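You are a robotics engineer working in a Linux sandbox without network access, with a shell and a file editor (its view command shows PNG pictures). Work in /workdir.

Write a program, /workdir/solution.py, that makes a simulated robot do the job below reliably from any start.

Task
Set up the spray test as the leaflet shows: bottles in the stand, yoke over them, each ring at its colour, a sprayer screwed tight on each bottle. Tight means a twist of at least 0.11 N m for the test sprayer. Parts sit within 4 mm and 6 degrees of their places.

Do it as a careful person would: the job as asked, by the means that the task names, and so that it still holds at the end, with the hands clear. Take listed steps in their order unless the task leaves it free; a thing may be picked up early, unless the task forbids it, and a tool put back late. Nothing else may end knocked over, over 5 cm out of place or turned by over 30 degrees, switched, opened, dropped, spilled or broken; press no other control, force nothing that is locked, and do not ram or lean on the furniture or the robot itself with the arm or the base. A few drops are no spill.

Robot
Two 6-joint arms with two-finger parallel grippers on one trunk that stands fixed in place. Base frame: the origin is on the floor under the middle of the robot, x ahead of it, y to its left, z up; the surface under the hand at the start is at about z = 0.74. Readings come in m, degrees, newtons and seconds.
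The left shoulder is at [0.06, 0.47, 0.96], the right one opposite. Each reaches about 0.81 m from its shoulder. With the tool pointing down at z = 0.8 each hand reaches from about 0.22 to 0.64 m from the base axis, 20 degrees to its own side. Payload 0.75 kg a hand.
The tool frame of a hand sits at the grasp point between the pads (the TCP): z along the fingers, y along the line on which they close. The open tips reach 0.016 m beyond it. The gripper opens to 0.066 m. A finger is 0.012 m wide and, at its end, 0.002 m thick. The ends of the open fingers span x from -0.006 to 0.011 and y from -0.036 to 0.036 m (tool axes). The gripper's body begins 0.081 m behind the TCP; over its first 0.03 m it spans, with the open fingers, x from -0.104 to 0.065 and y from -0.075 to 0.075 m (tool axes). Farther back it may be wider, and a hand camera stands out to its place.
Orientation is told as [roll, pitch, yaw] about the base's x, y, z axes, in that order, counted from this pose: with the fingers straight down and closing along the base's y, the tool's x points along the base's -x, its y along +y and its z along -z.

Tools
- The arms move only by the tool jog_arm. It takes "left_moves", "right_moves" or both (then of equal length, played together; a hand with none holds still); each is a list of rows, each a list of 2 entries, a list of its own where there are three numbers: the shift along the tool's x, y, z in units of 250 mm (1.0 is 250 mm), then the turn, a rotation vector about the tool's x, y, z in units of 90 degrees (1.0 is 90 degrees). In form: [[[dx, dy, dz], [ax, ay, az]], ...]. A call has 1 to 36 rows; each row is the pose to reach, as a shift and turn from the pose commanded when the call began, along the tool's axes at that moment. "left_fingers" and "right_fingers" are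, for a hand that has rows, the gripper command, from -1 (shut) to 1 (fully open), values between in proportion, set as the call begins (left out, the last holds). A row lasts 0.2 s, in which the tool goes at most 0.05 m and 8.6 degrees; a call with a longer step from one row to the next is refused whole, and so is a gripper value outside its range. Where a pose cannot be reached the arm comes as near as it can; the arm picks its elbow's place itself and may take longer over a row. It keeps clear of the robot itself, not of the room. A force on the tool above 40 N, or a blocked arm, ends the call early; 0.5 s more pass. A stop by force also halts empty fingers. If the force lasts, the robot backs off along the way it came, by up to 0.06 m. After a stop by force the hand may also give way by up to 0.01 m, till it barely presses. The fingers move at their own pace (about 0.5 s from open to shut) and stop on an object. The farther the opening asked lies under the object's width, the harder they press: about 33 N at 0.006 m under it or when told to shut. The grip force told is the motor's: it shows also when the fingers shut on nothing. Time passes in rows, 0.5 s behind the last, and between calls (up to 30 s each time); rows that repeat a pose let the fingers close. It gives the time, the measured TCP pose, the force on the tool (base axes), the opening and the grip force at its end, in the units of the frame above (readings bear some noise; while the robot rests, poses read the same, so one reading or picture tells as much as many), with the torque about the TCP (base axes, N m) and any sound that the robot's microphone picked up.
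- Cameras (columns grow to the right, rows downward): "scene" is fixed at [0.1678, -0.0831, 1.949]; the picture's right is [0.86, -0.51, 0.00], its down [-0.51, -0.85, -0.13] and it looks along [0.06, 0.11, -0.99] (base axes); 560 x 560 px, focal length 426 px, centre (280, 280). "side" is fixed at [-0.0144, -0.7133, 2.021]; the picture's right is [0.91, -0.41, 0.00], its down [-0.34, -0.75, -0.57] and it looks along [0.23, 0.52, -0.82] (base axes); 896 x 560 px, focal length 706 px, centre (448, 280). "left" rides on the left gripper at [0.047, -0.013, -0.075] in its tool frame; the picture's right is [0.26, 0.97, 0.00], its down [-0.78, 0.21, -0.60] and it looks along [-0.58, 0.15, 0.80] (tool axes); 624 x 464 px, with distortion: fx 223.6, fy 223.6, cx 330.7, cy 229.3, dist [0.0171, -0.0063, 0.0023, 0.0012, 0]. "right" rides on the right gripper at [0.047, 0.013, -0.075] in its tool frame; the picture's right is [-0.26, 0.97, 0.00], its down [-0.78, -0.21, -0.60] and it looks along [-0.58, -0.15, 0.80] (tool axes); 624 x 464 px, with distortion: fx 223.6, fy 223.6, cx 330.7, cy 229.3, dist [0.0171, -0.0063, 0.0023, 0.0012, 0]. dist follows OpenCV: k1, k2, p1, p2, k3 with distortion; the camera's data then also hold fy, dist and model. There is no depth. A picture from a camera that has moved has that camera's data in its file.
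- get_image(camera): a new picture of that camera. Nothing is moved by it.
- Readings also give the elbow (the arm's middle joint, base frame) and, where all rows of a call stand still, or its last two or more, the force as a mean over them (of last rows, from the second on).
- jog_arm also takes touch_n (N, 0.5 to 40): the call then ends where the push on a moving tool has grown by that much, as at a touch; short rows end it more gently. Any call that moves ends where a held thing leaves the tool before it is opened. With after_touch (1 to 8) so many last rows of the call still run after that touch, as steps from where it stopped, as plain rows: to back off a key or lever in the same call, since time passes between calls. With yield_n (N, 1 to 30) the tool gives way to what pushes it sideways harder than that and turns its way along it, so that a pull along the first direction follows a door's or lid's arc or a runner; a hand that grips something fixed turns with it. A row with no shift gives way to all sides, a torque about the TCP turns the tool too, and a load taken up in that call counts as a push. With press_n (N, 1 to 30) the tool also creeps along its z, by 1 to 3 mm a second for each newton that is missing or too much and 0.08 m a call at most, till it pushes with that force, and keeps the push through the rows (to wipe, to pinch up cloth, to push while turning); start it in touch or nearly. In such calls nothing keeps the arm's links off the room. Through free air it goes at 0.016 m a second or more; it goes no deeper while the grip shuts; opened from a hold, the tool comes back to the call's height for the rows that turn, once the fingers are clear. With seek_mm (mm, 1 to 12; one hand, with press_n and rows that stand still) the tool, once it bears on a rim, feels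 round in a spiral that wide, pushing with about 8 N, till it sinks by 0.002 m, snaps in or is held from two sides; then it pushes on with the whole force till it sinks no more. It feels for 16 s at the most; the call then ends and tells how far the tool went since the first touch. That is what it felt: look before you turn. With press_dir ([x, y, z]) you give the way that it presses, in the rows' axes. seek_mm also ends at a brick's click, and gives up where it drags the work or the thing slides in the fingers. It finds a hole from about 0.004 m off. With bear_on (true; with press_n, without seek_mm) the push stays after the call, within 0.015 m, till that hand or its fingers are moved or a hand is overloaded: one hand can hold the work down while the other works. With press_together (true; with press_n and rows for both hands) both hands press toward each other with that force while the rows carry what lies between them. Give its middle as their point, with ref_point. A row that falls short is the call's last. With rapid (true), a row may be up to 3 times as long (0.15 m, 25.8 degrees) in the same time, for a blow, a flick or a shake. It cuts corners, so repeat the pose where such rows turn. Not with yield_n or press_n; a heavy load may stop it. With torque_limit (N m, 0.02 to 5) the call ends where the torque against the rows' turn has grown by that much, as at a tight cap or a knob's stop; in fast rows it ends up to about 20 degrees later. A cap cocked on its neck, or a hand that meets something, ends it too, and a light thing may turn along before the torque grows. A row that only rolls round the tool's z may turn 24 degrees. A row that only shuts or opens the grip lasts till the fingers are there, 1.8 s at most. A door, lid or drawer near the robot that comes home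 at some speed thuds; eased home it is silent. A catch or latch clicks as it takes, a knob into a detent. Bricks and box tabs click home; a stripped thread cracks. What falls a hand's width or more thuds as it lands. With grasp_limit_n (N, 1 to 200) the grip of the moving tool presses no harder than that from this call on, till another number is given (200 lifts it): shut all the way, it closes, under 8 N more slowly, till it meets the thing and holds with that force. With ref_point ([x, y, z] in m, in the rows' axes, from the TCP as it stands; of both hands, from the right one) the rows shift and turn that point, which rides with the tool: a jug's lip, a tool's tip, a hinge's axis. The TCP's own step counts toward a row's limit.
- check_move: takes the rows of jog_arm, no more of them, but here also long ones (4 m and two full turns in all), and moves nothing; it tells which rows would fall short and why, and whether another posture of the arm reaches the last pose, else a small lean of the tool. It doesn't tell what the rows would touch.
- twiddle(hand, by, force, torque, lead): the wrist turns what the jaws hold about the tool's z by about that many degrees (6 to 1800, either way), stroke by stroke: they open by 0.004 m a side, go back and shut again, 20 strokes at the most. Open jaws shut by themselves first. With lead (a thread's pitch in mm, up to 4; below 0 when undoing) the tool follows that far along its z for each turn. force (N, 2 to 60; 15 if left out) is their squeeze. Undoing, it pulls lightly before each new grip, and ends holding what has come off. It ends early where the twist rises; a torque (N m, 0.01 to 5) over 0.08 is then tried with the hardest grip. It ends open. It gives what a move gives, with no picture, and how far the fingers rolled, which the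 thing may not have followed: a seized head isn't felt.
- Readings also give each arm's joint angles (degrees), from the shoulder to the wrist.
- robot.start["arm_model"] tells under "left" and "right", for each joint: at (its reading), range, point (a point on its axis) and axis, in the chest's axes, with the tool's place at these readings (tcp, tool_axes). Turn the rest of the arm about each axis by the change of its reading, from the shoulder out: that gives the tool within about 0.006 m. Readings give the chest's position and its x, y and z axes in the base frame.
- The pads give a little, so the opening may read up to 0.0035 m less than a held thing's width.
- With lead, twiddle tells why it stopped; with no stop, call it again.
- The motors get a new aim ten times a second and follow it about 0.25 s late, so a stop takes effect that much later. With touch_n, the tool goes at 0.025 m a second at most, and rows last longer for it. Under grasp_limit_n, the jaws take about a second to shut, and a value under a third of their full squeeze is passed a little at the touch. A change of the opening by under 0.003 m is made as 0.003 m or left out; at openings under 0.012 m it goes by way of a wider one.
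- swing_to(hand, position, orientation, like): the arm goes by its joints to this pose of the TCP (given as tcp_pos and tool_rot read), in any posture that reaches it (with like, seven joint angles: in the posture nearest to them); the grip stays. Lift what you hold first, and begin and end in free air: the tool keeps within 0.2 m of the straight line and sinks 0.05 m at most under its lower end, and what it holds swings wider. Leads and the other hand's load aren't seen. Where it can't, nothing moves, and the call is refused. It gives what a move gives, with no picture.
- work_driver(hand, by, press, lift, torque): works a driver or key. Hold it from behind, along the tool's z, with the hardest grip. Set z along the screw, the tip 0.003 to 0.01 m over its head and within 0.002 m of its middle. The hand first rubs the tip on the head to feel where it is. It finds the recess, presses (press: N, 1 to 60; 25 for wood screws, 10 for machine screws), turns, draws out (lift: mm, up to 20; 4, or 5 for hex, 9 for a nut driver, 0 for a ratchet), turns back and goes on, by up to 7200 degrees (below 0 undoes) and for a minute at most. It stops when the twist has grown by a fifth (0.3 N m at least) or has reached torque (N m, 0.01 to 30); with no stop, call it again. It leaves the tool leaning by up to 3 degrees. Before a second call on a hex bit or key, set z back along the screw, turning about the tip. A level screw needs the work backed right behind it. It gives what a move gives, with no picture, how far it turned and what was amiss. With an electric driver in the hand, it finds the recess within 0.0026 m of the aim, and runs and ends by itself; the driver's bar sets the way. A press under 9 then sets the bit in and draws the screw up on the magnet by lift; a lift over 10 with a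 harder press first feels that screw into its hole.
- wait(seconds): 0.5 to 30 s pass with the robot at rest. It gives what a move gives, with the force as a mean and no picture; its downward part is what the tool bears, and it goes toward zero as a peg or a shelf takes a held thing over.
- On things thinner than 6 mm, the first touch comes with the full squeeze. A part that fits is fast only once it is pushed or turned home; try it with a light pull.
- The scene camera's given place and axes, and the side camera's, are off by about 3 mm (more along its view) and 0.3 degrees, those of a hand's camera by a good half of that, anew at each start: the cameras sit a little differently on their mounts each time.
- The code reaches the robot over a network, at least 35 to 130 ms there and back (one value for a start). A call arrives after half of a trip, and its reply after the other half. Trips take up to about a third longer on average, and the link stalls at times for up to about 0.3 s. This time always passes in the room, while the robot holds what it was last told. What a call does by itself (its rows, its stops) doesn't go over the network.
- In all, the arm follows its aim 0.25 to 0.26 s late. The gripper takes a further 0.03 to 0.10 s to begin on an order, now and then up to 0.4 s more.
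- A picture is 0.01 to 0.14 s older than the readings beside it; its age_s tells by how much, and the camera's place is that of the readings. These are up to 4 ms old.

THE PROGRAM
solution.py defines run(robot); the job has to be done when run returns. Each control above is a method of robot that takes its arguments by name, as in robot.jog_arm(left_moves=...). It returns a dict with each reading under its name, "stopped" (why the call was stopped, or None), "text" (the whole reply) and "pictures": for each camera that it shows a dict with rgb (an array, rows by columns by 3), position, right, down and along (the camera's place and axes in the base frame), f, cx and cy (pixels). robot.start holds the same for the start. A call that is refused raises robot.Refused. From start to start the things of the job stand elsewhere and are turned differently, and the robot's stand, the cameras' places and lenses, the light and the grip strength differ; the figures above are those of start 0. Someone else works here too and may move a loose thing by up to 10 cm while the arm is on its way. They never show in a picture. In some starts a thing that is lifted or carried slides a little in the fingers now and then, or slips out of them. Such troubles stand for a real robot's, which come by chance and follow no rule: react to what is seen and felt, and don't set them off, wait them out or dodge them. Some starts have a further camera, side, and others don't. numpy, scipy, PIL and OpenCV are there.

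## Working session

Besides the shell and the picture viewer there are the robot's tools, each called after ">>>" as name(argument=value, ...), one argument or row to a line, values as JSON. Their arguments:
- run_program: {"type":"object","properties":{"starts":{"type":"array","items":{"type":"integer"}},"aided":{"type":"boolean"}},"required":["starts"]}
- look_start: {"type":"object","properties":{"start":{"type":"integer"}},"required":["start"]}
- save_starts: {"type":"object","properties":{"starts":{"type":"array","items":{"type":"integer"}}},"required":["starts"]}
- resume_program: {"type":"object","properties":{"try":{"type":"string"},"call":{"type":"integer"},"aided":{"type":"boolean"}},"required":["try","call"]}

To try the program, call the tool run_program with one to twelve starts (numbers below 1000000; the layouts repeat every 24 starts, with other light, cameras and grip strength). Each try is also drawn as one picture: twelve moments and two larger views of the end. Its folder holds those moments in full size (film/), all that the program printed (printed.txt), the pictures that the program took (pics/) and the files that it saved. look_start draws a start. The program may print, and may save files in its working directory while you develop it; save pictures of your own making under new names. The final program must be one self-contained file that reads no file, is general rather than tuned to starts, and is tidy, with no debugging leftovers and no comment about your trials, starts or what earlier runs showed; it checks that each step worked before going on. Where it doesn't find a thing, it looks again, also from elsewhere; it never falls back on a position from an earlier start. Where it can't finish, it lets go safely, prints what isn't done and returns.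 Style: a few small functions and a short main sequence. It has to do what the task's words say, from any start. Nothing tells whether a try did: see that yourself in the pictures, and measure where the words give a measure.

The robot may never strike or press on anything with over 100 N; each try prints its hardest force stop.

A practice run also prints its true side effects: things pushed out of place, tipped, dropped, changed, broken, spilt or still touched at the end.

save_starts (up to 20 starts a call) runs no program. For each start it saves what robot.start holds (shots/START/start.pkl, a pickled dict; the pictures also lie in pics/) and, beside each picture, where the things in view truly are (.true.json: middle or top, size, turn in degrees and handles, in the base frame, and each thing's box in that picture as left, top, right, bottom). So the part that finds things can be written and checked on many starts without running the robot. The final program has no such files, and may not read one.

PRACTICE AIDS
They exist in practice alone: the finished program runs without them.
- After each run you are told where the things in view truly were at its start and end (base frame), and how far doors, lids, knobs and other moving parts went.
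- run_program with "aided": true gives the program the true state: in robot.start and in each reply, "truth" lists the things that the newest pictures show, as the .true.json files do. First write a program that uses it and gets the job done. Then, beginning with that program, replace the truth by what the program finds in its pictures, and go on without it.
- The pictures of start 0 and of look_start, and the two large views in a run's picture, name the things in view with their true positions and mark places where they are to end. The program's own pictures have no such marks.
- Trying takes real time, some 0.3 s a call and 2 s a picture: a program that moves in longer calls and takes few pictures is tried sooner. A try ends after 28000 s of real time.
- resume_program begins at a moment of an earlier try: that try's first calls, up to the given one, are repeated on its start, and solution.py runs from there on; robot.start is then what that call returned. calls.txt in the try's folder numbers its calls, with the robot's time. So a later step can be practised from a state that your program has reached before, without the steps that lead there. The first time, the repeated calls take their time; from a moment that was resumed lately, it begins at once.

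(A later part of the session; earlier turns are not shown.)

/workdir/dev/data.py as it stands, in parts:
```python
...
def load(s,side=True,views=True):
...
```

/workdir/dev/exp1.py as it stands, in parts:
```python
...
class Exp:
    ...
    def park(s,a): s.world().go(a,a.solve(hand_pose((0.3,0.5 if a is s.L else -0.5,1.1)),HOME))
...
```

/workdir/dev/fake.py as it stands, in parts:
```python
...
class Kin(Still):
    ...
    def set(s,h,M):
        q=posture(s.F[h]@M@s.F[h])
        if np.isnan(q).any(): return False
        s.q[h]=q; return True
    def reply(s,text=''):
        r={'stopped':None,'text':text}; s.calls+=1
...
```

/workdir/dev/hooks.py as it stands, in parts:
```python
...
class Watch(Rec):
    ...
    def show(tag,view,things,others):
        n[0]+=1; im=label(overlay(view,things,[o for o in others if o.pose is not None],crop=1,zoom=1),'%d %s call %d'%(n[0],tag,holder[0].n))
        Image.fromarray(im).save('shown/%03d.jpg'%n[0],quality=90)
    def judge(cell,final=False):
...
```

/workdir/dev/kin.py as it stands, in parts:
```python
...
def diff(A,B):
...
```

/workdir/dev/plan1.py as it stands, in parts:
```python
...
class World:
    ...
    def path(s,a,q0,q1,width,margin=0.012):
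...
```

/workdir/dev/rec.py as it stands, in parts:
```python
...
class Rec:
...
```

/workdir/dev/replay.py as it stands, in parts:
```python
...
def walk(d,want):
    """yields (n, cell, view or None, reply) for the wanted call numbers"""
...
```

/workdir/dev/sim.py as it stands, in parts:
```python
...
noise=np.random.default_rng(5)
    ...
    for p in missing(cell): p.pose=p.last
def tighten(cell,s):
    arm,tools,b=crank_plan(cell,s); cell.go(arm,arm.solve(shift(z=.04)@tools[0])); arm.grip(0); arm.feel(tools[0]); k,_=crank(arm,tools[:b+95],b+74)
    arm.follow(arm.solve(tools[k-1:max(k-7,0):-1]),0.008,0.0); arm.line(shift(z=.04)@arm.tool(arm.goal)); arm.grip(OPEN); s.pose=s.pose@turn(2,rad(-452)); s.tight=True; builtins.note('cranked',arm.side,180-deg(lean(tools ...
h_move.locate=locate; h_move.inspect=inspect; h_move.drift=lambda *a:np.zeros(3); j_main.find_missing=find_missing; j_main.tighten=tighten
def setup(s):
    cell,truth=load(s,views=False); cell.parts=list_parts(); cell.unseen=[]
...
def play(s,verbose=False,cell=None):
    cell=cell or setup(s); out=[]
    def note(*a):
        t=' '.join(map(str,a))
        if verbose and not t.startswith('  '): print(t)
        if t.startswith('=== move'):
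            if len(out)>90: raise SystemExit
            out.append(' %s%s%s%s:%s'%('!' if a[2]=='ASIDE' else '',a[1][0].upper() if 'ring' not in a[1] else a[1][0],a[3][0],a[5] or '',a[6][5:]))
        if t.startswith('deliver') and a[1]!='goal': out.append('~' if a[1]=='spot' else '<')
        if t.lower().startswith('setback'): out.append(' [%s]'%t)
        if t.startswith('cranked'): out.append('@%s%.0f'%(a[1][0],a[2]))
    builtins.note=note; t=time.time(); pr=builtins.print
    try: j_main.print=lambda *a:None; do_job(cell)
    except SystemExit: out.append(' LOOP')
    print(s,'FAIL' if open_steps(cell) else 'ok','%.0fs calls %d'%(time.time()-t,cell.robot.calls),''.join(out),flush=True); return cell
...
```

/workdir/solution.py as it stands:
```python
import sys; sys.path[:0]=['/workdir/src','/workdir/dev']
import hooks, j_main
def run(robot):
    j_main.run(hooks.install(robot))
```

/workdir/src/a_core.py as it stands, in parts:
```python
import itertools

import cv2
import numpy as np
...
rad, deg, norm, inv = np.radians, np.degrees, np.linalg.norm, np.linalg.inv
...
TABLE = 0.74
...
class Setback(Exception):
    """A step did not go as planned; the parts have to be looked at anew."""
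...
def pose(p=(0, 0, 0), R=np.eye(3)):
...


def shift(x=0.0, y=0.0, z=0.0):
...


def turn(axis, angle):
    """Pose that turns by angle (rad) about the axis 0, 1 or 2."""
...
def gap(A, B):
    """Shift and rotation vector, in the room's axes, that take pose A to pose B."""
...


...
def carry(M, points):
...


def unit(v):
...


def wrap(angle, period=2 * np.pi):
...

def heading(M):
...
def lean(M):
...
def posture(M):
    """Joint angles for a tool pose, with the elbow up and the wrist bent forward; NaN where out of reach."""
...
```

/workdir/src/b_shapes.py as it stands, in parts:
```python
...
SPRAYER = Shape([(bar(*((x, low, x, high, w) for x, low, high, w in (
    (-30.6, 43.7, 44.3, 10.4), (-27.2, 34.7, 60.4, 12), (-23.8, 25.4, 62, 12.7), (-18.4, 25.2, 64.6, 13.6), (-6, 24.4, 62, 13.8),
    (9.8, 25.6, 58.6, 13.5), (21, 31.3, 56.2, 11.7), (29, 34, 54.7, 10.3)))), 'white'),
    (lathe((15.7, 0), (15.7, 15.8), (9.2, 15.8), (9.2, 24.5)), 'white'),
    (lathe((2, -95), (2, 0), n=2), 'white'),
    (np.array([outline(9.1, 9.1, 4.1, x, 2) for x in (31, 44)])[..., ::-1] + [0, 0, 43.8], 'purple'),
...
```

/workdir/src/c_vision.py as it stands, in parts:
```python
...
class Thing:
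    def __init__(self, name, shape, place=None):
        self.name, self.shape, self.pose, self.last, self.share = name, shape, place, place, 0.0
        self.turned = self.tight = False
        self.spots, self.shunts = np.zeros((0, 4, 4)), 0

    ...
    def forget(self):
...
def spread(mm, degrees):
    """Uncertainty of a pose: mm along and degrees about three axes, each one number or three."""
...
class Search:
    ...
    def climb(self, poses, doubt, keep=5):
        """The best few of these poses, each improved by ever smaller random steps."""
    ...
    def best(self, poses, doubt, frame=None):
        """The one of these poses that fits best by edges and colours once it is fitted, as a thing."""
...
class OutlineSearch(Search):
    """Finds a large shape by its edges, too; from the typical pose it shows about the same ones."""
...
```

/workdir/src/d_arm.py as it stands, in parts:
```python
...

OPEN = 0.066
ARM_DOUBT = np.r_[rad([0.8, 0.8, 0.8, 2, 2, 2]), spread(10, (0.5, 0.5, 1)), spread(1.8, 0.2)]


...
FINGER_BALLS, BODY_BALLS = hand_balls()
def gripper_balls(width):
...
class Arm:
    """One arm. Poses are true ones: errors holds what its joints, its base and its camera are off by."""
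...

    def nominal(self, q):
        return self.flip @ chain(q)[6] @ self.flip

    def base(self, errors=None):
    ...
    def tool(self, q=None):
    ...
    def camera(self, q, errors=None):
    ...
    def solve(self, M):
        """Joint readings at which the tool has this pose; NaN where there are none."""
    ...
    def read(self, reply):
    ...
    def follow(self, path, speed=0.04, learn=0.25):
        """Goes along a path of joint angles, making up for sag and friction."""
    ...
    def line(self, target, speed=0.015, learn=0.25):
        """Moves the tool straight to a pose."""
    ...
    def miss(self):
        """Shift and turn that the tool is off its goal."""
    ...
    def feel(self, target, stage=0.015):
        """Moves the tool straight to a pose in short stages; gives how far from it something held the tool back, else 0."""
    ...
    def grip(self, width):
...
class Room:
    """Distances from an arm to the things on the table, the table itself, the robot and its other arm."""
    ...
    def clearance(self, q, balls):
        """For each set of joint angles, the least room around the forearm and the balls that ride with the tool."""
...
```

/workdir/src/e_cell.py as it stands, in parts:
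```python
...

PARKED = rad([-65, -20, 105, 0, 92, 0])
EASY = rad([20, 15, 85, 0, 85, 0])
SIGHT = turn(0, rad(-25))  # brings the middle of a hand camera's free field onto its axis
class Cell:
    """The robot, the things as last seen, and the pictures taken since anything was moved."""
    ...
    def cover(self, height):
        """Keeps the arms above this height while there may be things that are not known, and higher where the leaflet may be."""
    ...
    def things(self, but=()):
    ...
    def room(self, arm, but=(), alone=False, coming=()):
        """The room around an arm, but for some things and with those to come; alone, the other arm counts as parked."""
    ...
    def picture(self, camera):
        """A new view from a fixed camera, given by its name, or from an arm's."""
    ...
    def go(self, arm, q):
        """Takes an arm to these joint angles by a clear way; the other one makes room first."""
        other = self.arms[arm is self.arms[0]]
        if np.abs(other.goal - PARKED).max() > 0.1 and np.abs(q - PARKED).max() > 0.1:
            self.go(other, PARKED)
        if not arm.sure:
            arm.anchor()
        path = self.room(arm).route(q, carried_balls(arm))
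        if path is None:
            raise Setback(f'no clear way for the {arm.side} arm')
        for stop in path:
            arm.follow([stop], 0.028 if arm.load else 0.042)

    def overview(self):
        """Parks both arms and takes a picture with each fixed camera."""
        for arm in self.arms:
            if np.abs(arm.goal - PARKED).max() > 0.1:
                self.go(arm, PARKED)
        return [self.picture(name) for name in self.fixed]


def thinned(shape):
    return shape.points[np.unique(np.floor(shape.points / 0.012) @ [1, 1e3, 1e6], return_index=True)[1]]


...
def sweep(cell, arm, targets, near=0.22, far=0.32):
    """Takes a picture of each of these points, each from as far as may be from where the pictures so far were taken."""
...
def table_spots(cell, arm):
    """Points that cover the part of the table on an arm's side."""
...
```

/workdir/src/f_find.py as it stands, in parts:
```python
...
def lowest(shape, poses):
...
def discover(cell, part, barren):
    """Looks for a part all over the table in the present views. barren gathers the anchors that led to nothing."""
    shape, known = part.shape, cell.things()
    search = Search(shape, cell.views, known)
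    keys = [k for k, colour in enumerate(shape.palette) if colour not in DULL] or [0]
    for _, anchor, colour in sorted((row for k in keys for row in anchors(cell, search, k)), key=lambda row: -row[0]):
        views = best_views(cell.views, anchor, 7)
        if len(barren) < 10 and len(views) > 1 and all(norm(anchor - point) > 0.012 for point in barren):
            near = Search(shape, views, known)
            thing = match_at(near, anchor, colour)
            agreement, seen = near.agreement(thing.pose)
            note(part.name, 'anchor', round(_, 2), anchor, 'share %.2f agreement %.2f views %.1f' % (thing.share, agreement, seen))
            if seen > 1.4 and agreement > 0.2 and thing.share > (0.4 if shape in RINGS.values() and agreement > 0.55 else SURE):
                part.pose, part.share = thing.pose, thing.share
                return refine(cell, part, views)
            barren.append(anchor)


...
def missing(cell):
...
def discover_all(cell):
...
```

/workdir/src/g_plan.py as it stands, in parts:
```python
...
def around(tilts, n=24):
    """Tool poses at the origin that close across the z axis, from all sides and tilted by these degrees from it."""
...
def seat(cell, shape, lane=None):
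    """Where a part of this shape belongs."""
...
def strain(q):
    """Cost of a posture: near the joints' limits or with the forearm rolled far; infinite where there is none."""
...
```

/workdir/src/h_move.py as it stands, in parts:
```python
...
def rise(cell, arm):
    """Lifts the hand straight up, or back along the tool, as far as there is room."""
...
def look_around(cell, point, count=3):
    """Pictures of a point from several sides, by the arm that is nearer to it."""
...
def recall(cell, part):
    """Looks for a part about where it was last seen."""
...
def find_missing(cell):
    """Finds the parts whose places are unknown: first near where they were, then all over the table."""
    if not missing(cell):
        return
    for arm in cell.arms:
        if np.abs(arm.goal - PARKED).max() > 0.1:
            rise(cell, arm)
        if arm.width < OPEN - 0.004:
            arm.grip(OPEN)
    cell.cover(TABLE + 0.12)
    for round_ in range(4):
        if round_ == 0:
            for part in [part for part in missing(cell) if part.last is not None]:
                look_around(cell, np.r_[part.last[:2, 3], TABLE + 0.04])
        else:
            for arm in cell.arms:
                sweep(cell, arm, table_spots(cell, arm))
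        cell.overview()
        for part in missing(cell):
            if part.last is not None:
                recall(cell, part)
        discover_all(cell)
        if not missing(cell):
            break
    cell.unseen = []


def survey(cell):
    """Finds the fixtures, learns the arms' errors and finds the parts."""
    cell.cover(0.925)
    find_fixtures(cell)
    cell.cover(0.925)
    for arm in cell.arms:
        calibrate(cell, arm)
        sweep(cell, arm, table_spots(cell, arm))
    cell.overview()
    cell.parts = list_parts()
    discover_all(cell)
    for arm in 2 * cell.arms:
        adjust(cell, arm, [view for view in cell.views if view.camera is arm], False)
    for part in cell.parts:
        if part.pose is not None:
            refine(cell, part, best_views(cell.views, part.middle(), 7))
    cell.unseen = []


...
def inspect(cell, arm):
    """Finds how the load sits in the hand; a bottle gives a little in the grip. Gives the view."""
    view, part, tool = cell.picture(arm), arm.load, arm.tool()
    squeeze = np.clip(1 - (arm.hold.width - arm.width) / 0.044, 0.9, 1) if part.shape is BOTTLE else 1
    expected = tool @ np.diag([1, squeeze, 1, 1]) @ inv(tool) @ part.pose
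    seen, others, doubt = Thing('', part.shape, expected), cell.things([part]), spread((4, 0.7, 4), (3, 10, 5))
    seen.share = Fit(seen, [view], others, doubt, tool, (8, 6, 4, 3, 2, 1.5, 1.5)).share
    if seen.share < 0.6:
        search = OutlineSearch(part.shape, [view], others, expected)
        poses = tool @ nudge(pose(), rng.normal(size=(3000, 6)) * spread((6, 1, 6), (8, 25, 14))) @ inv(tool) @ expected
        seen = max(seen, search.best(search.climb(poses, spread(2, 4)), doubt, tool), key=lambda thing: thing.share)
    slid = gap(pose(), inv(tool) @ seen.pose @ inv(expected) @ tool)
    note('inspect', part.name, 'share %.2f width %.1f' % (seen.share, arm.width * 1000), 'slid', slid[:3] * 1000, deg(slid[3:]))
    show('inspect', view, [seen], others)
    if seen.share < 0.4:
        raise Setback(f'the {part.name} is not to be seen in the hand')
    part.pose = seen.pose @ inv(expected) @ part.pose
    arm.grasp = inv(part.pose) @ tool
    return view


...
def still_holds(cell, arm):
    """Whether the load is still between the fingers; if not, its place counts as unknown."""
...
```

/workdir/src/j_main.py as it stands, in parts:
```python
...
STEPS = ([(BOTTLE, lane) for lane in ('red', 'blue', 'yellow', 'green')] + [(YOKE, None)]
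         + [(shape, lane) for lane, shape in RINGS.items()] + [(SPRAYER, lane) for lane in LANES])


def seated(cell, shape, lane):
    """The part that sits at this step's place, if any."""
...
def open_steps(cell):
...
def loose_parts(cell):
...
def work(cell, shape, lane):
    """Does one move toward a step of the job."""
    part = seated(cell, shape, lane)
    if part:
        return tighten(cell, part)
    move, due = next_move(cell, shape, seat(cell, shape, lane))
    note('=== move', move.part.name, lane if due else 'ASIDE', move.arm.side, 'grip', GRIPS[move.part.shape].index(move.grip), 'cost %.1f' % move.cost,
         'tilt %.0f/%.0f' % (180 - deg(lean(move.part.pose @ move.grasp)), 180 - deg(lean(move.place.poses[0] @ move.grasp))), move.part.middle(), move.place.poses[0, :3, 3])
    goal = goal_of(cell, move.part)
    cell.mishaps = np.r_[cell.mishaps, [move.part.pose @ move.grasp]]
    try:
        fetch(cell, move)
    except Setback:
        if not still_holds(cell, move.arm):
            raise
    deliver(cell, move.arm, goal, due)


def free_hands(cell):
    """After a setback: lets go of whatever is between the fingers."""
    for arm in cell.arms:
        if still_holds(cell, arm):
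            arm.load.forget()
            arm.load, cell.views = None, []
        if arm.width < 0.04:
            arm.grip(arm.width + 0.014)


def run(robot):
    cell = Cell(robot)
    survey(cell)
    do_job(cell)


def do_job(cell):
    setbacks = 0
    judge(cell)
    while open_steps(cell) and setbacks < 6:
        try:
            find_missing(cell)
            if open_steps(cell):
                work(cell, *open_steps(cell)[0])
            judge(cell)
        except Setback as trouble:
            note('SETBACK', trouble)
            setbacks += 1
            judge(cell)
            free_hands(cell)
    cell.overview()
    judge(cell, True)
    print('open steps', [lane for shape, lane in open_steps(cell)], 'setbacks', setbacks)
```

```bash
cd /workdir; export OMP_NUM_THREADS=1 OPENBLAS_NUM_THREADS=1; cat > src/i_screw.py <<'E'
from h_move import *


# ---------------------------------------------------------------- screwing a sprayer tight

THREAD = rad(452)  # from where a sprayer is set on to its hard stop; it is tight in the last 20 degrees
NOTCH, LIFT_OFF = rad(5), 0.04
# Where the shut fingers push the head round: direction of that end from the nozzle, radius and height of their circle,
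# the notches behind it at which they come down and at which they meet it, and a cost.
LEVERS = ((0, 0.039, 0.164, 11, 5, 0.0), (0, 0.039, 0.164, 17, 5, 0.2), (np.pi, 0.03, 0.172, 18, 9, 0.6))


class Stroke:
    """Tool poses, a notch apart, in which the fingers go clockwise round a sprayer; after idle of them it turns along."""

    def __init__(self, arm, tools, idle):
        self.arm, self.tools, self.idle = arm, tools, idle


def strokes(arm, sprayer, lever):
    """The longest stroke that an arm can reach for each way of holding the hand, with its cost."""
    end, radius, height, behind, meet, cost = lever
    hands = (around(np.arange(0, 50, 8))[:, None] @ turn(2, rad([0, 90, 180, 270]))).reshape(-1, 4, 4)
    hands = hands @ shift(z=0.012 / -hands[:, 2, 2] - 0.016)
    wanted = int(max(THREAD - sprayer.turned, rad(20)) / NOTCH) + 15
    angles = heading(sprayer.pose) + end - NOTCH * np.arange(-behind, wanted - meet)
    circle = shift(*sprayer.pose[:2, 3], TABLE + height) @ shift(radius * np.cos(angles), radius * np.sin(angles))
    tools, balls = circle[::4] @ hands[:, None], gripper_balls(0.001)[len(BODY_BALLS):]
    x, y, z = np.moveaxis(carry(tools, balls[:, :3]) - sprayer.pose[:3, 3], -1, 0)
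    over_head = (np.hypot((np.hypot(x, y) - 0.013).clip(0), (z - 0.058).clip(0)) - balls[:, 3]).min(2) > -0.001
    q = arm.solve(tools)
    smooth = np.abs(np.diff(q, axis=1, prepend=q[:, :1])).max(2) < 0.4
    strains = np.maximum(strain(q), strain(arm.solve(shift(z=LIFT_OFF) @ tools)))
    strains = np.maximum.accumulate(np.where(over_head & smooth, strains, np.inf), 1)
    gains = 4 * np.arange(q.shape[1]) - behind + meet
    costs = cost + 1.5 * (np.pi - lean(hands))[:, None] + strains + np.where(gains < 8, np.inf, 5 * (1 - gains / gains[-1]))
    costs[:, -1] -= 1 - 2 * cost
    for hand, row in zip(hands, costs):
        if row.min() < np.inf:
            yield row.min(), Stroke(arm, circle[:4 * row.argmin() + 1] @ hand, behind - meet)


def plan_stroke(cell, sprayer):
    balls, rooms = gripper_balls(0.001), {arm: (cell.room(arm, [sprayer], True), cell.room(arm, alone=True)) for arm in cell.arms}
    options = [option for arm in cell.arms for lever in LEVERS for option in strokes(arm, sprayer, lever)]
    for _, stroke in sorted(options, key=lambda option: option[0]):
        arm, tools = stroke.arm, stroke.tools
        q, down = arm.solve(tools), arm.solve(shift(z=np.linspace(0, LIFT_OFF, 4)) @ tools[0])
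        if not np.isnan(np.r_[q, down]).any() and rooms[arm][1].clearance(down, balls).min() > 0.002:
            if rooms[arm][0].clearance(q[:73:4], balls).min() > 0.002:
                return stroke
    raise Setback('no hand can turn the sprayer')


def crank(arm, tools, free):
    """Goes through the poses till the sprayer holds the fingers back; the first free ones in longer strides.
    Gives the last pose's index and whether it was held back."""
    k, lags, push = 0, {0: 0.0}, 0.0
    while k < len(tools) - 1:
        stop = min(k + (5 if k < free else 2 if push < 5 else 1), len(tools) - 1)
        arm.follow(arm.solve(tools[k + 1:stop + 1]), 0.008, 0.0)
        k, way = stop, unit(tools[stop, :3, 3] - tools[stop - 1, :3, 3])
        lags[k], push = -arm.miss()[:3] @ way, -arm.force @ way
        stalled = lags[k] - np.interp(k - 3, list(lags), list(lags.values())) > 0.006
        note('   crank', k, 'lag %.1f push %.1f z %.1f' % (lags[k] * 1000, push, arm.miss()[2] * 1000), arm.force)
        if lags[k] > (0.006 if push > 13 else 0.013 if stalled else 0.022):
            return k, True
    return k, False


def tighten(cell, sprayer):
    """Turns a seated sprayer by one stroke. It is tight where it has held the fingers back and a picture shows it at its stop."""
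    stroke, before = plan_stroke(cell, sprayer), sprayer.pose
    arm, tools = stroke.arm, stroke.tools
    note('crank', arm.side, 'tilt %.0f' % (180 - deg(lean(tools[0]))), 'yaw %.0f idle %d steps %d' % (deg(heading(before)), stroke.idle, len(tools)))
    cell.go(arm, arm.solve(shift(z=LIFT_OFF) @ tools[0]))
    arm.grip(0)
    cell.views = []
    sprayer.forget()
    if arm.feel(tools[0]):
        raise Setback('the fingers do not get beside the sprayer')
    k, held = crank(arm, tools, stroke.idle + (THREAD - sprayer.turned) / NOTCH - 12)
    slack = int(norm(arm.miss()[:3]) / 0.003)
    arm.follow(arm.solve(tools[max(k - 2 - slack, 0):k][::-1]), 0.008, 0.0)
    arm.line(shift(z=LIFT_OFF) @ arm.tool(arm.goal), 0.01)
    arm.grip(OPEN)
    view, gone = cell.picture(arm), NOTCH * (k - stroke.idle - slack)
    search = OutlineSearch(SPRAYER, [view], cell.things(), before @ turn(2, -gone))
    poses = shift(*before[:2, 3], TABLE + 0.113) @ turn(2, rad(np.arange(0, 360, 3)))
    seen = search.best(search.climb(poses, spread(1, (1, 1, 3)), 3), spread(2, (2, 2, 10)))
    turned = gone + wrap(heading(before) - heading(seen.pose) - gone)
    note('cranked', k, held, 'share %.2f gone %.0f turned %.0f lean %.1f' % (seen.share, deg(gone), deg(turned), deg(lean(seen.pose))), (seen.pose[:3, 3] - before[:3, 3]) * 1000)
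    show('cranked', view, [seen], cell.things())
    sprayer.turned += turned if seen.share > 0.4 else gone
    if seen.share < 0.4:
        raise Setback('the sprayer is not to be seen after turning it')
    sprayer.pose = seen.pose
    at_stop = abs(sprayer.turned - THREAD) < rad(9) or abs(turned) < rad(5)
    sprayer.tight = held and at_stop and abs(gone - turned) < rad(25)
    if not sprayer.tight and (turned < rad(10) or sprayer.turned > THREAD + np.pi):
        raise Setback('the sprayer does not come tight')
E
sed -i 's/self.turned = self.tight = False/self.turned, self.tight = 0.0, False/' src/c_vision.py
python - <<'E'
s=open('/workdir/dev/sim.py').read()
a=s.index('def tighten(cell,s):'); b=s.index('h_move.locate=locate')
s=s[:a]+'''def tighten(cell,s):
    st=plan_stroke(cell,s); arm,tools=st.arm,st.tools; cell.go(arm,arm.solve(shift(z=.04)@tools[0])); arm.grip(0); arm.feel(tools[0])
    tools=tools[:st.idle+int((THREAD-s.turned)/NOTCH)+4]; k,_=crank(arm,tools,200); g=min(NOTCH*(k-st.idle),THREAD-s.turned)
    arm.follow(arm.solve(tools[max(k-3,0):k][::-1]),0.008,0.0); arm.line(shift(z=.04)@arm.tool(arm.goal)); arm.grip(OPEN); s.pose=s.pose@turn(2,-g); s.turned+=g; s.tight=s.turned>THREAD-.001; builtins.note('cranked',arm.side,180-deg(lean(tools[0])))
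'''+s[b:]
open('/workdir/dev/sim.py','w').write(s)
E
cat > tmp/p5.py <<'E'
import sys; sys.path[:0]=['/workdir/src','/workdir/dev']
from sim import *
for s in map(int,sys.argv[1:]):
    cell=setup(s); cell.parts=[]; print(s,cell.stand.pose[:2,3]); t0=time.time(); n=0
    for shape,lane in STEPS:
        P=seat(cell,shape,lane).poses; t=Thing('',shape,P[0]); cell.parts.append(t)
        if shape is SPRAYER:
            out=[]
            for M in P[::8]:
                t.pose=M; t.turned=0; o=''
                try:
                    while t.turned<THREAD-.001:
                        st=plan_stroke(cell,t); g=min(NOTCH*(len(st.tools)-1-st.idle),THREAD-t.turned); t.turned+=g; t.pose=t.pose@turn(2,-g); n+=1
                        o+='%s%.0f%s%.0f,'%(st.arm.side[0],180-deg(lean(st.tools[0])),'R' if st.idle==9 else 'n',deg(g))
                except Setback: o+='--'
                out.append(o)
            print('  ',lane,' | '.join(out),flush=True); t.pose=P[noise.integers(48)]
    print('   time each',(time.time()-t0)/n)
E
python tmp/p5.py 18 20 7 > tmp/sa.txt 2>&1 & python tmp/p5.py 5 22 3 > tmp/sb.txt 2>&1; wait; cat tmp/sa.txt tmp/sb.txt
```

```text
18 [0.49 0.08]
   blue l24n452, | l24n452, | l24n452, | l24n452, | l24n452, | l24n452,
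   red r40R95,l40R115,l32n150,r48R92, | l32n50,r40R95,l40R135,l32n130,r40R42, | l32n110,r48R135,r40n130,l40n77, | l32n170,r48R135,r40n130,l32n17, | r40n130,l40n130,l40R155,r40n37, | l32R135,l32n150,r48R135,r40n32,
   green l0n452, | l0n452, | l0n452, | l0n452, | l0n452, | l0n452,
   yellow l24n452, | l24n452, | l24n452, | l24n452, | l16n452, | l24n452,
   time each 0.29562107906785123
20 [ 0.49 -0.02]
   blue r40R75,l32R377, | l40n90,l32R175,l32n170,r40R17, | l40n150,l32R175,l32n127, | l32R452, | l32R452, | l32R452,
   red r32R452, | r32R452, | r32n70,r32R382, | r32n130,r32R322, | r32R452, | r32R452,
   green l16n452, | l16n452, | l16n452, | l16n452, | l16n452, | l16n452,
   yellow r8n452, | r8n452, | r8n452, | r8n452, | r8n452, | r8n452,
   time each 0.32481104135513306
7 [0.44 0.03]
   blue l24n452, | l24n452, | l24n452, | l24n452, | l16n452, | l24n452,
   red r32R452, | r32n452, | r32n452, | r32n452, | r32n452, | r32R452,
   green l0n452, | l0n452, | l0n452, | l0n452, | l0n452, | l0n452,
   yellow r16n452, | r16n452, | r16n452, | r16n452, | r16n452, | r16n452,
   time each 0.37262606620788574
5 [ 0.49 -0.12]
   blue r32R452, | r32n452, | r32n452, | r32n452, | r32n452, | r32R452,
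   red r16n452, | r16n452, | r16n452, | r16n452, | r16n452, | r16n452,
   green r16n452, | r16n452, | r16n452, | r16n452, | r16n452, | r16n452,
   yellow r0n452, | r0n452, | r0n452, | r0n452, | r0n452, | r0n452,
   time each 0.3587135970592499
22 [0.49 0.08]
   blue l24n452, | l24n452, | l24n452, | l24n452, | l16n452, | l24n452,
   red r40R95,l32R357, | l32n50,r48R135,l32R267, | l32n110,r48R135,l32R207, | l32R452, | l32R452, | l32R452,
   green l0n452, | l0n452, | l0n452, | l0n452, | l0n452, | l0n452,
   yellow l24n452, | l24n452, | l24n452, | l24n452, | l16n452, | l24n452,
   time each 0.34234550903583394
3 [ 0.39 -0.02]
   blue l24n452, | l24n452, | l24n452, | l24n452, | l16n452, | l24n452,
   red r16n452, | r16n452, | r16n452, | r16n452, | r16n452, | r16n452,
   green l0n452, | l0n452, | l0n452, | l0n452, | l0n452, | l0n452,
   yellow r0n452, | r0n452, | r0n452, | r0n452, | r0n452, | r0n452,
   time each 0.3721683820088704
```

```bash
cd /workdir; export OMP_NUM_THREADS=1 OPENBLAS_NUM_THREADS=1; python - <<'E'
import re
def sub(f,a,b):
    s=open(f).read(); assert s.count(a)==1,(f,a,s.count(a)); open(f,'w').write(s.replace(a,b))
s=open('src/j_main.py').read()
s=s[:s.index('def free_hands(cell):')]+'''def free_hands(cell):
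    """After a setback: sets down whatever is between the fingers right where it is, and lets go of it."""
    for arm in cell.arms:
        if still_holds(cell, arm):
            with suppress(Setback):
                arm.feel(shift(z=TABLE - lowest(arm.load.shape, arm.load.pose)) @ arm.tool(arm.goal))
            arm.load.forget()
            arm.load, cell.views = None, []
        if arm.width < 0.04:
            arm.grip(arm.width + 0.014)


def report(cell):
    names = {BOTTLE: 'bottle in the {} lane', YOKE: 'yoke over the bottles', SPRAYER: 'sprayer screwed tight in the {} lane'}
    left = [names.get(shape, '{} ring at its colour').format(lane) for shape, lane in (open_steps(cell) if cell.parts else STEPS)]
    print('Not done: ' + '; '.join(left) if left else 'The spray test is set up.')


def run(robot):
    cell, setbacks = Cell(robot), 0
    troubles = (Setback, robot.Refused, ValueError)
    while setbacks < MOST_SETBACKS and (not cell.parts or open_steps(cell)):
        try:
            if not cell.parts:
                survey(cell)
            elif missing(cell):
                find_missing(cell)
            else:
                work(cell, *open_steps(cell)[0])
            judge(cell)
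        except troubles as trouble:
            print('Setback:', trouble)
            note('SETBACK', trouble)
            setbacks += 1
            with suppress(*troubles):
                free_hands(cell)
    with suppress(*troubles):
        park(cell)
    judge(cell, True)
    report(cell)
'''
open('src/j_main.py','w').write(s)
E
grep -n "def find_missing" -A32 src/h_move.py | head -5; which pyflakes flake8 pylint ruff; python -c "import pyflakes" 
```

```text
38:def find_missing(cell):
39-    """Finds the parts whose places are unknown: first near where they were, then all over the table."""
40-    if not missing(cell):
41-        return
42-    for arm in cell.arms:which: no pyflakes in (/usr/local/sbin:/usr/local/bin:/usr/sbin:/usr/bin:/sbin:/bin)
which: no flake8 in (/usr/local/sbin:/usr/local/bin:/usr/sbin:/usr/bin:/sbin:/bin)
which: no pylint in (/usr/local/sbin:/usr/local/bin:/usr/sbin:/usr/bin:/sbin:/bin)
which: no ruff in (/usr/local/sbin:/usr/local/bin:/usr/sbin:/usr/bin:/sbin:/bin)
Traceback (most recent call last):
  File "<string>", line 1, in <module>
    import pyflakes
ModuleNotFoundError: No module named 'pyflakes'
```

```bash
cd /workdir; export OMP_NUM_THREADS=1 OPENBLAS_NUM_THREADS=1; cat > dev/ed.py <<'E'
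def sub(f,a,b):
    f='/workdir/src/'+f+'.py' if '/' not in f else f
    s=open(f).read(); assert s.count(a)==1,(f,a,s.count(a)); open(f,'w').write(s.replace(a,b))
def between(f,a,b,new):
    f='/workdir/src/'+f+'.py' if '/' not in f else f
    s=open(f).read(); i=s.index(a); j=s.index(b,i) if b else len(s); open(f,'w').write(s[:i]+new+s[j:])
E
PYTHONPATH=dev python - <<'E'
from ed import *
sub('a_core','import itertools\n','import itertools\nfrom contextlib import suppress\n')
sub('j_main','''            elif missing(cell):
                find_missing(cell)
            else:
                work(cell, *open_steps(cell)[0])
''','''            else:
                work(cell, *open_steps(cell)[0])
''')
sub('j_main','''    part = seated(cell, shape, lane)
    if part:
        return tighten(cell, part)
''','''    part = seated(cell, shape, lane)
    at_hand = part or any(other.shape is shape for other in loose_parts(cell))
    if not at_hand or any(other.last is not None for other in missing(cell)):
        return find_missing(cell)
    if part:
        return tighten(cell, part)
''')
sub('j_main',"[(SPRAYER, lane) for lane in LANES])\n","[(SPRAYER, lane) for lane in LANES])\nMOST_SETBACKS = 14\n")
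sub('j_main','        park(cell)','        cell.park()')
between('h_move','def find_missing(cell):','def survey','''def search_round(cell, everywhere):
    """Looks for the missing parts near where they were, or all over the table."""
    for part in [part for part in missing(cell) if part.last is not None]:
        look_around(cell, np.r_[part.last[:2, 3], TABLE + 0.04])
    for arm in cell.arms * everywhere:
        sweep(cell, arm, table_spots(cell, arm))
    cell.overview()
    for part in [part for part in missing(cell) if part.last is not None]:
        recall(cell, part)
    discover_all(cell)


def find_missing(cell):
    """Finds the parts whose places are unknown, keeping the hands high meanwhile."""
    for arm in cell.arms:
        if not arm.parked():
            rise(cell, arm)
        if arm.width < OPEN - 0.004:
            arm.grip(OPEN)
    cell.cover(TABLE + 0.12)
    try:
        for everywhere in (False, True, True, True):
            if missing(cell):
                search_round(cell, everywhere)
    finally:
        cell.unseen = []
    for part in missing(cell):
        part.last = None
    if missing(cell) or all(part.pose is not None for part in cell.parts) and False:
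        raise Setback('not to be seen: ' + ', '.join(part.name for part in missing(cell)))


''')
sub('h_move',"    if missing(cell) or all(part.pose is not None for part in cell.parts) and False:","    if missing(cell):")
sub('h_move','''    cell.unseen = []


def locate''','''    cell.unseen = []
    if missing(cell):
        find_missing(cell)


def locate''')
sub('d_arm','''    def nominal(self, q):''','''    def parked(self):
        return np.abs(self.goal - PARKED).max() < 0.1

    def nominal(self, q):''')
sub('d_arm','OPEN = 0.066\n','OPEN = 0.066\nPARKED = rad([-65, -20, 105, 0, 92, 0])\n')
sub('e_cell','PARKED = rad([-65, -20, 105, 0, 92, 0])\n','')
sub('e_cell','''        if np.abs(other.goal - PARKED).max() > 0.1 and np.abs(q - PARKED).max() > 0.1:''','''        if np.isnan(q).any():
            raise Setback(f'the {arm.side} arm cannot reach there')
        if not other.parked() and q is not PARKED:''')
between('e_cell','    def overview(self):','def thinned','''    def park(self):
        for arm in self.arms:
            if not arm.parked():
                self.go(arm, PARKED)

    def overview(self):
        """Parks both arms and takes a picture with each fixed camera."""
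        self.park()
        return [self.picture(name) for name in self.fixed]


''')
sub('h_move','''    slid = gap(pose(), inv(tool) @ seen.pose @ inv(expected) @ tool)
    note('inspect', part.name, 'share %.2f width %.1f' % (seen.share, arm.width * 1000), 'slid', slid[:3] * 1000, deg(slid[3:]))
''','''    note('inspect', part.name, 'share %.2f width %.1f' % (seen.share, arm.width * 1000), 'slid',
         gap(pose(), inv(tool) @ seen.pose @ inv(expected) @ tool) * [1000, 1000, 1000, 57.3, 57.3, 57.3])
''')
sub('f_find',"'anchor', round(_, 2), anchor","'anchor', anchor")
sub('/workdir/dev/sim.py',"try: j_main.print=lambda *a:None; do_job(cell)","try: j_main.print=lambda *a:None; j_main.Cell=lambda r:cell; j_main.run(cell.robot)")
E
grep -n "class Kin" -A30 dev/fake.py | head -60
cat > dev/build.py <<'E'
"""concatenates src/*.py into one file, without the development hooks"""
import ast,glob,sys,re
HEAD='''"""Sets up the spray test: bottles into the stand, the yoke over them, the rings, and a sprayer screwed tight on each bottle.

The parts are found by fitting their shapes to the pictures. Each arm learns its own errors by looking at the stand.
Every part is looked at before it is taken, in the hand, and after it is let go; what is not as planned is looked for anew.
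"""
'''
out=[HEAD]
for f in sorted(glob.glob('/workdir/src/[a-z]_*.py')):
    s=open(f).read(); lines=s.split('\n'); drop=set()
    for n in ast.walk(ast.parse(s)):
        hook=isinstance(n,ast.Expr) and isinstance(n.value,ast.Call) and getattr(n.value.func,'id','') in('note','show','judge')
        if hook or isinstance(n,ast.ImportFrom) and n.names[0].name=='*': drop|=set(range(n.lineno-1,n.end_lineno))
    out.append('\n'.join(l for i,l in enumerate(lines) if i not in drop).strip('\n')+'\n\n\n')
text=''.join(out).rstrip('\n')+'\n'; tree=ast.parse(text)
open(sys.argv[1] if len(sys.argv)>1 else '/workdir/solution.py','w').write(text)
# lint: names never read
words=re.findall(r'\w+',text)
for n in ast.walk(tree):
    if isinstance(n,(ast.FunctionDef,ast.ClassDef)) and words.count(n.name)<2 and not n.name.startswith('__') and n.name!='run': print('unused def',n.name)
    if isinstance(n,ast.FunctionDef):
        st={x.id for x in ast.walk(n) if isinstance(x,ast.Name) and isinstance(x.ctx,ast.Store)}|{a.arg for a in n.args.args}
        ld={x.id for x in ast.walk(n) if isinstance(x,ast.Name) and isinstance(x.ctx,ast.Load)}
        if st-ld-{'_','self'}: print('unused in',n.name,st-ld-{'_','self'})
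for n in tree.body:
    if isinstance(n,ast.Assign):
        for x in ast.walk(n.targets[0]):
            if isinstance(x,ast.Name) and words.count(x.id)<2: print('unused const',x.id)
print(text.count('\n'),'lines; over 140 wide:',sum(len(l)>140 for l in text.split('\n')))
E
python dev/build.py tmp/built.py; cd tmp; python -c "import built"
```

```text
10:class Kin(Still):
11-    """ideal kinematic robot"""
12-    def __init__(s,start,pics=None):
13-        s.start=start; s.pics=pics or start['pictures']; s.rows=0; s.calls=0
14-        s.q={h:rad(np.delete(start[h+'_joint angles'],2)) for h in('left','right')}; s.w={'left':.066,'right':.066}; s.F={'left':np.diag([1,-1,1,1.]),'right':np.eye(4)}
15-    def M(s,h): return s.F[h]@chain(s.q[h])[6]@s.F[h]
16-    def set(s,h,M):
17-        q=posture(s.F[h]@M@s.F[h])
18-        if np.isnan(q).any(): return False
19-        s.q[h]=q; return True
20-    def reply(s,text=''):
21-        r={'stopped':None,'text':text}; s.calls+=1
22-        for h in s.q:
23-            M=s.M(h); r.update({h+'_joint angles':np.insert(deg(s.q[h]),2,0),h+'_gripper_width':s.w[h],h+'_gripper_force':0,h+'_ft_force':[0,0,0],h+'_tcp_pos':M[:3,3],h+'_tool_rot':Rotation.from_matrix((M@DOWN)[:3,:3]).as_euler('xyz',degrees=True)})
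24-        return r
25-    def swing_to(s,hand,position,orientation,like=None):
26-        s.set(hand,pose(position,Rotation.from_euler('xyz',orientation,degrees=True).as_matrix())@DOWN); return s.reply()
27-    def wait(s,seconds): return s.reply()
28-    def fingers(s,h,w): s.w[h]=w
29-    def moved(s,h): pass
30-    def jog_arm(s,**k):
31-        for h in s.q:
32-            if h+'_moves' in k:
33-                if h+'_fingers' in k: s.fingers(h,(k[h+'_fingers']+1)/2*.066)
34-                M0=s.M(h); assert 1<=len(k[h+'_moves'])<=36
35-                for d,a in k[h+'_moves']:
36-                    s.rows+=1
37-                    if not s.set(h,M0@nudge(pose(),np.r_[np.array(d)*.25,np.array(a)*np.pi/2])): return s.reply('out of reach')
38-                    s.moved(h)
39-        return s.reply()
40-    def get_image(s,camera):
unused def review
unused const Y
1851 lines; over 140 wide: 6
```

```bash
cd /workdir; export OMP_NUM_THREADS=1 OPENBLAS_NUM_THREADS=1; grep -n "Refused" dev/fake.py dev/rec.py; (python dev/sim.py 0 1 2 3 4 5 6 7 8 9 10 11 > tmp/sa.txt 2>&1 & python dev/sim.py 12 13 14 15 16 17 18 19 20 21 22 23 > tmp/sb.txt 2>&1; wait); cat tmp/sa.txt tmp/sb.txt
```

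```text
dev/fake.py:6:    Refused=RuntimeError
dev/rec.py:7:    def __init__(s,robot): s.r=robot; s.start=robot.start; s.Refused=robot.Refused; s.f=open('calls.pkl','wb'); s.n=0; s.last=robot.start; s.put('start',{},robot.start)
0 ok 42s calls 405  Bl:1.0 Bl:0.7 Bl:0.7 Bl:0.7 Yl:0.7 br:3.5 !Sl4:7.0~ !Sr1:19.6~ rr:1.8 gr:2.0 yr:1.7 Sl1:2.4@l0 Sr:2.4@l16 Sr1:3.0@l0 Sr1:5.2~ Sr2:2.8@l8
1 ok 13s calls 351  Br:1.1 Bl:1.0 Bl:1.1 Bl:0.8 Yl:0.9 br:1.9 rr:1.5 gr:2.0 yr:1.5 Sr:3.5@l16 Sr:2.6@r16 Sr2:4.3@l0 Sr1:3.7@r0
2 ok 23s calls 396  Bl:1.0 Bl:0.7 Bl:0.8 Bl:1.0 Yl:0.8 !Sr1:6.0~ br:2.8 rr:4.5 gr:1.9 yr:2.0 Sr:2.0@l0 Sr1:2.8@r16 Sr1:5.2~ Sr1:2.8@l0 Sr1:5.8~ Sr2:2.7@r0
3 ok 23s calls 350  Br:1.1 Bl:0.9 Bl:1.0 Bl:0.7 Yl:0.9 br:2.1 rr:1.6 gr:1.8 yr:1.6 Sr:2.6@l16 Sr2:3.1@r16 Sr1:3.3@l0 Sr1:5.5@r0
4 ok 30s calls 399  Bl:1.0 Bl:0.7 Bl:0.8 Bl:0.7 Yl:0.7 bl:4.0 rl:1.7 gr:2.2 !Sl4:7.1~ yr:1.7 Sl2:2.4@l8 Sr2:3.8@l32 Sr4:8.0~ Sr1:3.0@l0 Sr4:21.6~ [setback no clear way for the right arm]~ Sr2:2.7@l8
5 ok 23s calls 403  Br:0.9 Br:1.1 Bl:3.2 Bl:1.3 Yl:2.2 br:1.9 rr:1.6 gr:1.5 !Sr1:6.7~ yr:1.4 Sr:2.4@r32 Sr2:6.4~ Sr1:2.8@r16 Sl1:2.7@r16 Sr4:7.4~ Sr2:2.6@r0
6 ok 11s calls 351  Br:1.1 Bl:1.0 Bl:1.1 Bl:0.8 Yl:1.1 br:1.9 rr:1.7 gr:1.8 yr:1.6 Sr:2.5@l16 Sr2:3.3@r16 Sr2:4.8@l0 Sr2:3.4@r0
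7 ok 15s calls 369  Bl:1.3 Bl:1.0 Bl:1.0 Bl:0.8 Yl:1.0 br:2.3 rr:1.8 gr:2.1 yr:2.0 Sr:4.7@l24 Sr1:3.3@r32 Sr1:5.1@l0 Sr4:6.7~ Sr2:2.7@r16
8 ok 47s calls 421  !rr:4.0~ Br:0.9 Bl:0.9 Bl:1.1 Bl:0.7 Yl:0.9 br:2.0 rr:1.5 gr:1.8 yr:1.4 Sr3:7.9~ Sr2:4.5 [setback the right arm cannot go straight there]~ [setback no clear way for the right arm]~ [setback no clear way for the right arm]< [setback no clear way for the right arm] [SETBACK the sprayer cannot be put down] Sl:1.1@l24 Sr2:3.3@r16 Sr2:6.5~ Sr1:2.9@l8 Sr2:3.0@r0
9 ok 17s calls 378  Bl:1.2 Bl:0.7 Bl:0.9 Bl:0.7 Yl:0.7 br:2.1 rr:2.0 gr:2.0 yr:1.7 Sr:4.4@l8 Sr3:3.3@r24 Sr1:5.5~ Sr1:3.0@l0 Sr4:7.0~ Sr2:2.7@r8
10 ok 20s calls 366  Bl:1.0 Bl:0.7 Bl:0.8 Bl:0.8 Yl:0.7 br:3.5 rr:1.8 gr:2.0 yr:1.7 Sr1:6.5~ Sl1:3.2@l0 Sr:3.2@l24 Sr:3.9@l0 Sr2:2.8@l8
11 ok 15s calls 390  Bl:0.8 Bl:0.7 Bl:0.7 Bl:0.7 Yl:0.8 br:4.5~ bl:1.8 rl:1.5 gr:2.7 yr:1.8 Sl2:4.2@l0 Sr1:3.3@l16 Sr:3.5@l0 Sr1:5.1~ Sr2:2.7@l0
12 ok 18s calls 365  Br:1.2 Bl:0.9 Bl:1.1 Bl:0.8 Yl:0.9 br:1.9 rr:1.5 gr:1.7 yr:1.5 Sr:2.5@r32 Sr1:2.9@r8 Sr1:5.5~ Sr1:3.0@l8 Sr1:3.7@r0
13 ok 19s calls 374  Br:1.0 Bl:0.7 Bl:0.9 Bl:0.8 Yl:0.8 br:2.1 rr:1.7 gr:2.2 yr:1.5 Sr:3.8@l8 Sr3:3.2@r24 Sr1:5.7~ Sr1:2.8@l0 Sr2:2.8@r8
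14 ok 20s calls 382  Bl:1.1 Bl:0.8 Bl:0.8 Bl:0.8 Yl:0.7 !Sr4:11.8~ br:3.8 rr:1.7 gr:1.9 yr:2.1 Sr1:5.1@l0 Sr1:3.1@r16 Sr1:4.3@l0 Sr3:6.2~ Sr2:2.7@r0
15 ok 18s calls 367  Bl:1.0 Bl:0.7 Bl:0.8 Bl:0.8 Yl:0.7 br:2.6 rr:1.9 gr:2.0 yr:1.7 Sr:4.8@l0 Sr1:3.3@l24 Sr4:7.1~ Sr1:3.0@l0 Sr2:3.3@l8
16 ok 18s calls 370  Br:2.0 Bl:1.2 Bl:1.4 Bl:1.0 Yl:1.2 br:1.9 rr:1.5 gr:1.7 yr:1.5 Sr:2.5@r32 Sr3:4.7@r16 Sr2:3.9@r16 Sr1:5.7~ Sr2:2.6@r0
17 ok 24s calls 422  Bl:1.0 Bl:0.7 Bl:0.7 Bl:0.7 !Sr4:8.3~ Yl:0.7 !Sl4:7.0~ br:4.6~ bl:1.6 rl:1.5 gr:4.3~ gl:1.4 yr:1.8 Sl2:2.5@l8 Sr1:2.9@l24 Sr:3.4@l0 Sr2:2.9@l0
18 ok 25s calls 443  Bl:1.2 Bl:0.9 Bl:0.9 Bl:0.7 Yl:0.9 br:4.6~ bl:1.6 rr:2.8 !Sr4:8.8~ gr:2.5 !Sl4:7.3~ yr:1.9 Sl2:2.5@l24 Sr2:3.6@l48@r40@r48@l32 Sl1:2.7@l0 Sr1:3.0@l24
19 ok 21s calls 372  Bl:1.0 Bl:0.7 Bl:0.8 Bl:0.8 Yl:0.7 br:2.0 rr:1.6 gr:1.9 yr:1.4 Sr:4.8@l8 Sr1:5.7~ Sr1:2.8@r24 Sr4:6.5~ Sr1:2.9@l0 Sr1:6.1@r8
20 ok 33s calls 397  Bl:2.2 Bl:1.2 Bl:1.3 Bl:1.0 Yl:1.3 br:2.1 rr:2.0 gr:1.9 yr:1.6 Sr2:7.5~ Sl2:2.6@r40@l32 Sr:2.3@r32 Sr2:3.5@l16 Sr4:8.5~ Sr1:2.7@r8
21 ok 23s calls 411  Bl:0.7 Bl:0.7 Bl:0.8 Bl:0.8 Yl:0.7 br:6.5~ bl:2.9 rl:1.6 !Sr3:9.2~ gr:2.1 yr:1.8 Sr:5.3@l0 Sr1:2.9@l0 Sr2:5.8~ Sr1:3.1@l0 Sr1:6.2~ Sr2:2.7@l0
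22 ok 20s calls 417  Bl:1.2 Bl:1.0 Bl:1.0 Bl:0.7 Yl:0.9 !Sr4:8.5~ br:4.4~ bl:1.6 rr:2.2 gr:2.5 yr:1.8 Sl1:2.8@l24 Sr1:3.1@r40@l32 Sr2:3.6@l0 Sr4:7.7~ Sr2:2.6@l24
23 ok 18s calls 380  Br:0.6 Br:1.0 Bl:1.3 Bl:1.0 Yl:1.2 br:1.9 rr:1.5 gr:1.7 yr:2.2 Sr4:7.4~ Sl2:2.7@r32 Sr1:3.7@r16 Sr2:3.8@r16 Sr4:6.8~ Sr2:2.6@r0
```

```bash
cd /workdir; export OMP_NUM_THREADS=1 OPENBLAS_NUM_THREADS=1; cat > tmp/p8.py <<'E'
import sys,traceback; sys.path[:0]=['/workdir/src','/workdir/dev']
from sim import *
import d_arm
r0=d_arm.Room.route
def route(self,target,balls):
    p=r0(self,target,balls)
    if p is None:
        e=np.array([self.arm.goal,target]); print('   NO ROUTE',deg(e).round(0),self.clearance(e,balls).round(4),self.arm.tool(e)[:,:3,3].round(3), 180-deg(lean(self.arm.tool(e))),flush=True)
    return p
d_arm.Room.route=route
l0=d_arm.Arm.line
def line(self,target,*a):
    try: return l0(self,target,*a)
    except Setback:
        print('   NO LINE',deg(self.goal).round(0),deg(posture(self.flip@inv(self.base())@target@self.flip)-self.errors[:6]).round(0),[f.name+':'+str(f.lineno) for f in traceback.extract_stack()[-4:-1]],flush=True); raise
d_arm.Arm.line=line
for s in sys.argv[1:]: play(int(s))
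E
(python tmp/p8.py 0 1 2 3 4 5 6 7 8 > tmp/sa.txt 2>&1 & python tmp/p8.py 8 4 8 4 0 8 4 > tmp/sb.txt 2>&1; wait); cat tmp/sa.txt tmp/sb.txt | cut -c1-330 | grep -v "^[1235679] ok"
```

```text
0 ok 39s calls 405  Bl:1.0 Bl:0.7 Bl:0.7 Bl:0.7 Yl:0.7 br:3.5 !Sl4:7.0~ !Sr1:19.6~ rr:1.8 gr:2.0 yr:1.7 Sl1:2.4@l0 Sr:2.4@l16 Sr1:3.0@l0 Sr1:5.2~ Sr2:2.8@l8
   NO ROUTE [[ 30.  59.  54.  28.  39.  37.]
 [  5.  51.  58.  19.  59. -52.]] [0.01 0.03] [[ 0.6  -0.08  0.78]
 [ 0.65 -0.36  0.81]] [35.02 19.59]
4 ok 28s calls 399  Bl:1.0 Bl:0.7 Bl:0.8 Bl:0.7 Yl:0.7 bl:4.0 rl:1.7 gr:2.2 !Sl4:7.1~ yr:1.7 Sl2:2.4@l8 Sr2:3.8@l32 Sr4:8.0~ Sr1:3.0@l0 Sr4:21.6~ [setback no clear way for the right arm]~ Sr2:2.7@l8
   NO LINE [ 32.  65.  49.  93.  78. -26.] [ 32.  67.  48.  93.  78. -28.] ['lower:202', 'work_in:180', 'feel:168']
   NO ROUTE [[ 32.  65.  49.  93.  78. -26.]
 [-40.  19. 128.  42.  51.  40.]] [-0.    0.03] [[ 0.48  0.02  0.92]
 [ 0.35 -0.58  0.81]] [90.18 33.63]
   NO ROUTE [[ 32.  65.  49.  93.  78. -26.]
 [-29.  35.  96.  34.  64.  51.]] [-0.    0.03] [[ 0.48  0.02  0.92]
 [ 0.48 -0.59  0.81]] [90.18 33.62]
   NO ROUTE [[ 32.  65.  49.  93.  78. -26.]
 [-45.  16. 136.  46.  47.  36.]] [-0.    0.02] [[ 0.48  0.02  0.92]
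 [ 0.32 -0.59  0.8 ]] [90.18 33.62]
   NO LINE [ 32.  65.  49.  93.  78. -26.] [ 32.  66.  48.  93.  78. -27.] ['run:129', 'free_hands:101', 'feel:168']
8 ok 50s calls 421  !rr:4.0~ Br:0.9 Bl:0.9 Bl:1.1 Bl:0.7 Yl:0.9 br:2.0 rr:1.5 gr:1.8 yr:1.4 Sr3:7.9~ Sr2:4.5 [setback the right arm cannot go straight there]~ [setback no clear way for the right arm]~ [setback no clear way for the right arm]< [setback no clear way for the right arm] [SETBACK the sprayer cannot be put down] Sl:1.
8 ok 33s calls 396  !rr:4.1~ Br:0.9 Bl:0.9 Bl:1.1 Bl:0.7 Yl:0.9 br:2.0 rr:1.6 gr:1.8 yr:1.4 Sr4:7.6~ Sr2:5.3@l24 Sr2:3.3@r16 Sr2:6.4~ Sr1:2.9@l8 Sr2:3.0@r0
4 ok 25s calls 401  Bl:1.0 Bl:0.7 Bl:0.8 Bl:0.7 Yl:0.7 bl:4.0 rl:1.7 gr:2.2 !Sr1:6.7~ yr:1.7 Sl3:3.4@l8 Sr2:3.8@l32 Sr4:8.0~ Sr1:3.1@l0 Sr4:21.7~ Sr2:2.7@l8
8 ok 44s calls 410  !rr:4.0~ Br:0.9 Bl:0.9 Bl:1.1 Bl:0.7 Yl:0.9 br:2.0 rr:1.5 gr:1.8 yr:1.4 Sr3:7.8~ Sr1:7.8~ Sr2:4.3@l24 Sr2:3.3@r16 Sr2:6.5~ Sr1:3.0@l8 Sr2:3.0@r0
4 ok 23s calls 402  Bl:1.0 Bl:0.7 Bl:0.8 Bl:0.7 Yl:0.7 bl:4.0 rl:1.7 gr:2.2 !Sr1:6.3~ yr:1.7 Sl1:2.9@l8 Sr2:3.8@l32 Sr4:8.0~ Sr1:3.1@l0 Sr4:21.6~ Sr2:2.7@l8
0 ok 38s calls 408  Bl:1.0 Bl:0.7 Bl:0.7 Bl:0.7 Yl:0.7 br:3.5 !Sl4:7.1~ !Sr1:19.4~ rr:1.8 gr:2.0 yr:1.7 Sl1:2.5@l0 Sr:2.4@l16 Sr1:3.0@l0 Sr1:5.2~ Sr2:2.8@l8
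8 ok 17s calls 369  !rr:4.0~ Br:0.9 Bl:0.9 Bl:1.1 Bl:0.7 Yl:0.9 br:2.0 rr:1.5 gr:1.8 yr:1.4 Sr1:4.4@l24 Sr2:3.3@r16 Sr2:4.5@l8 Sr3:3.4@r0
4 ok 24s calls 400  Bl:1.0 Bl:0.7 Bl:0.8 Bl:0.7 Yl:0.7 bl:4.0 rl:1.7 gr:2.2 !Sr1:6.7~ yr:1.7 Sl1:3.2@l8 Sr2:3.8@l32 Sr4:8.0~ Sr1:3.1@l0 Sr4:21.6~ Sr2:2.7@l8
```

```bash
cd /workdir; python - <<'E'
import pickle
s=pickle.load(open('shots/0/start.pkl','rb'))
m=s['arm_model']['right']
print(m.keys() if hasattr(m,'keys') else type(m))
for j in m['joints']: print(j)
E
```

```text
dict_keys(['at', 'range', 'point', 'axis', 'slides', 'tcp', 'tool_axes'])Traceback (most recent call last):
  File "<stdin>", line 5, in <module>
KeyError: 'joints'
```

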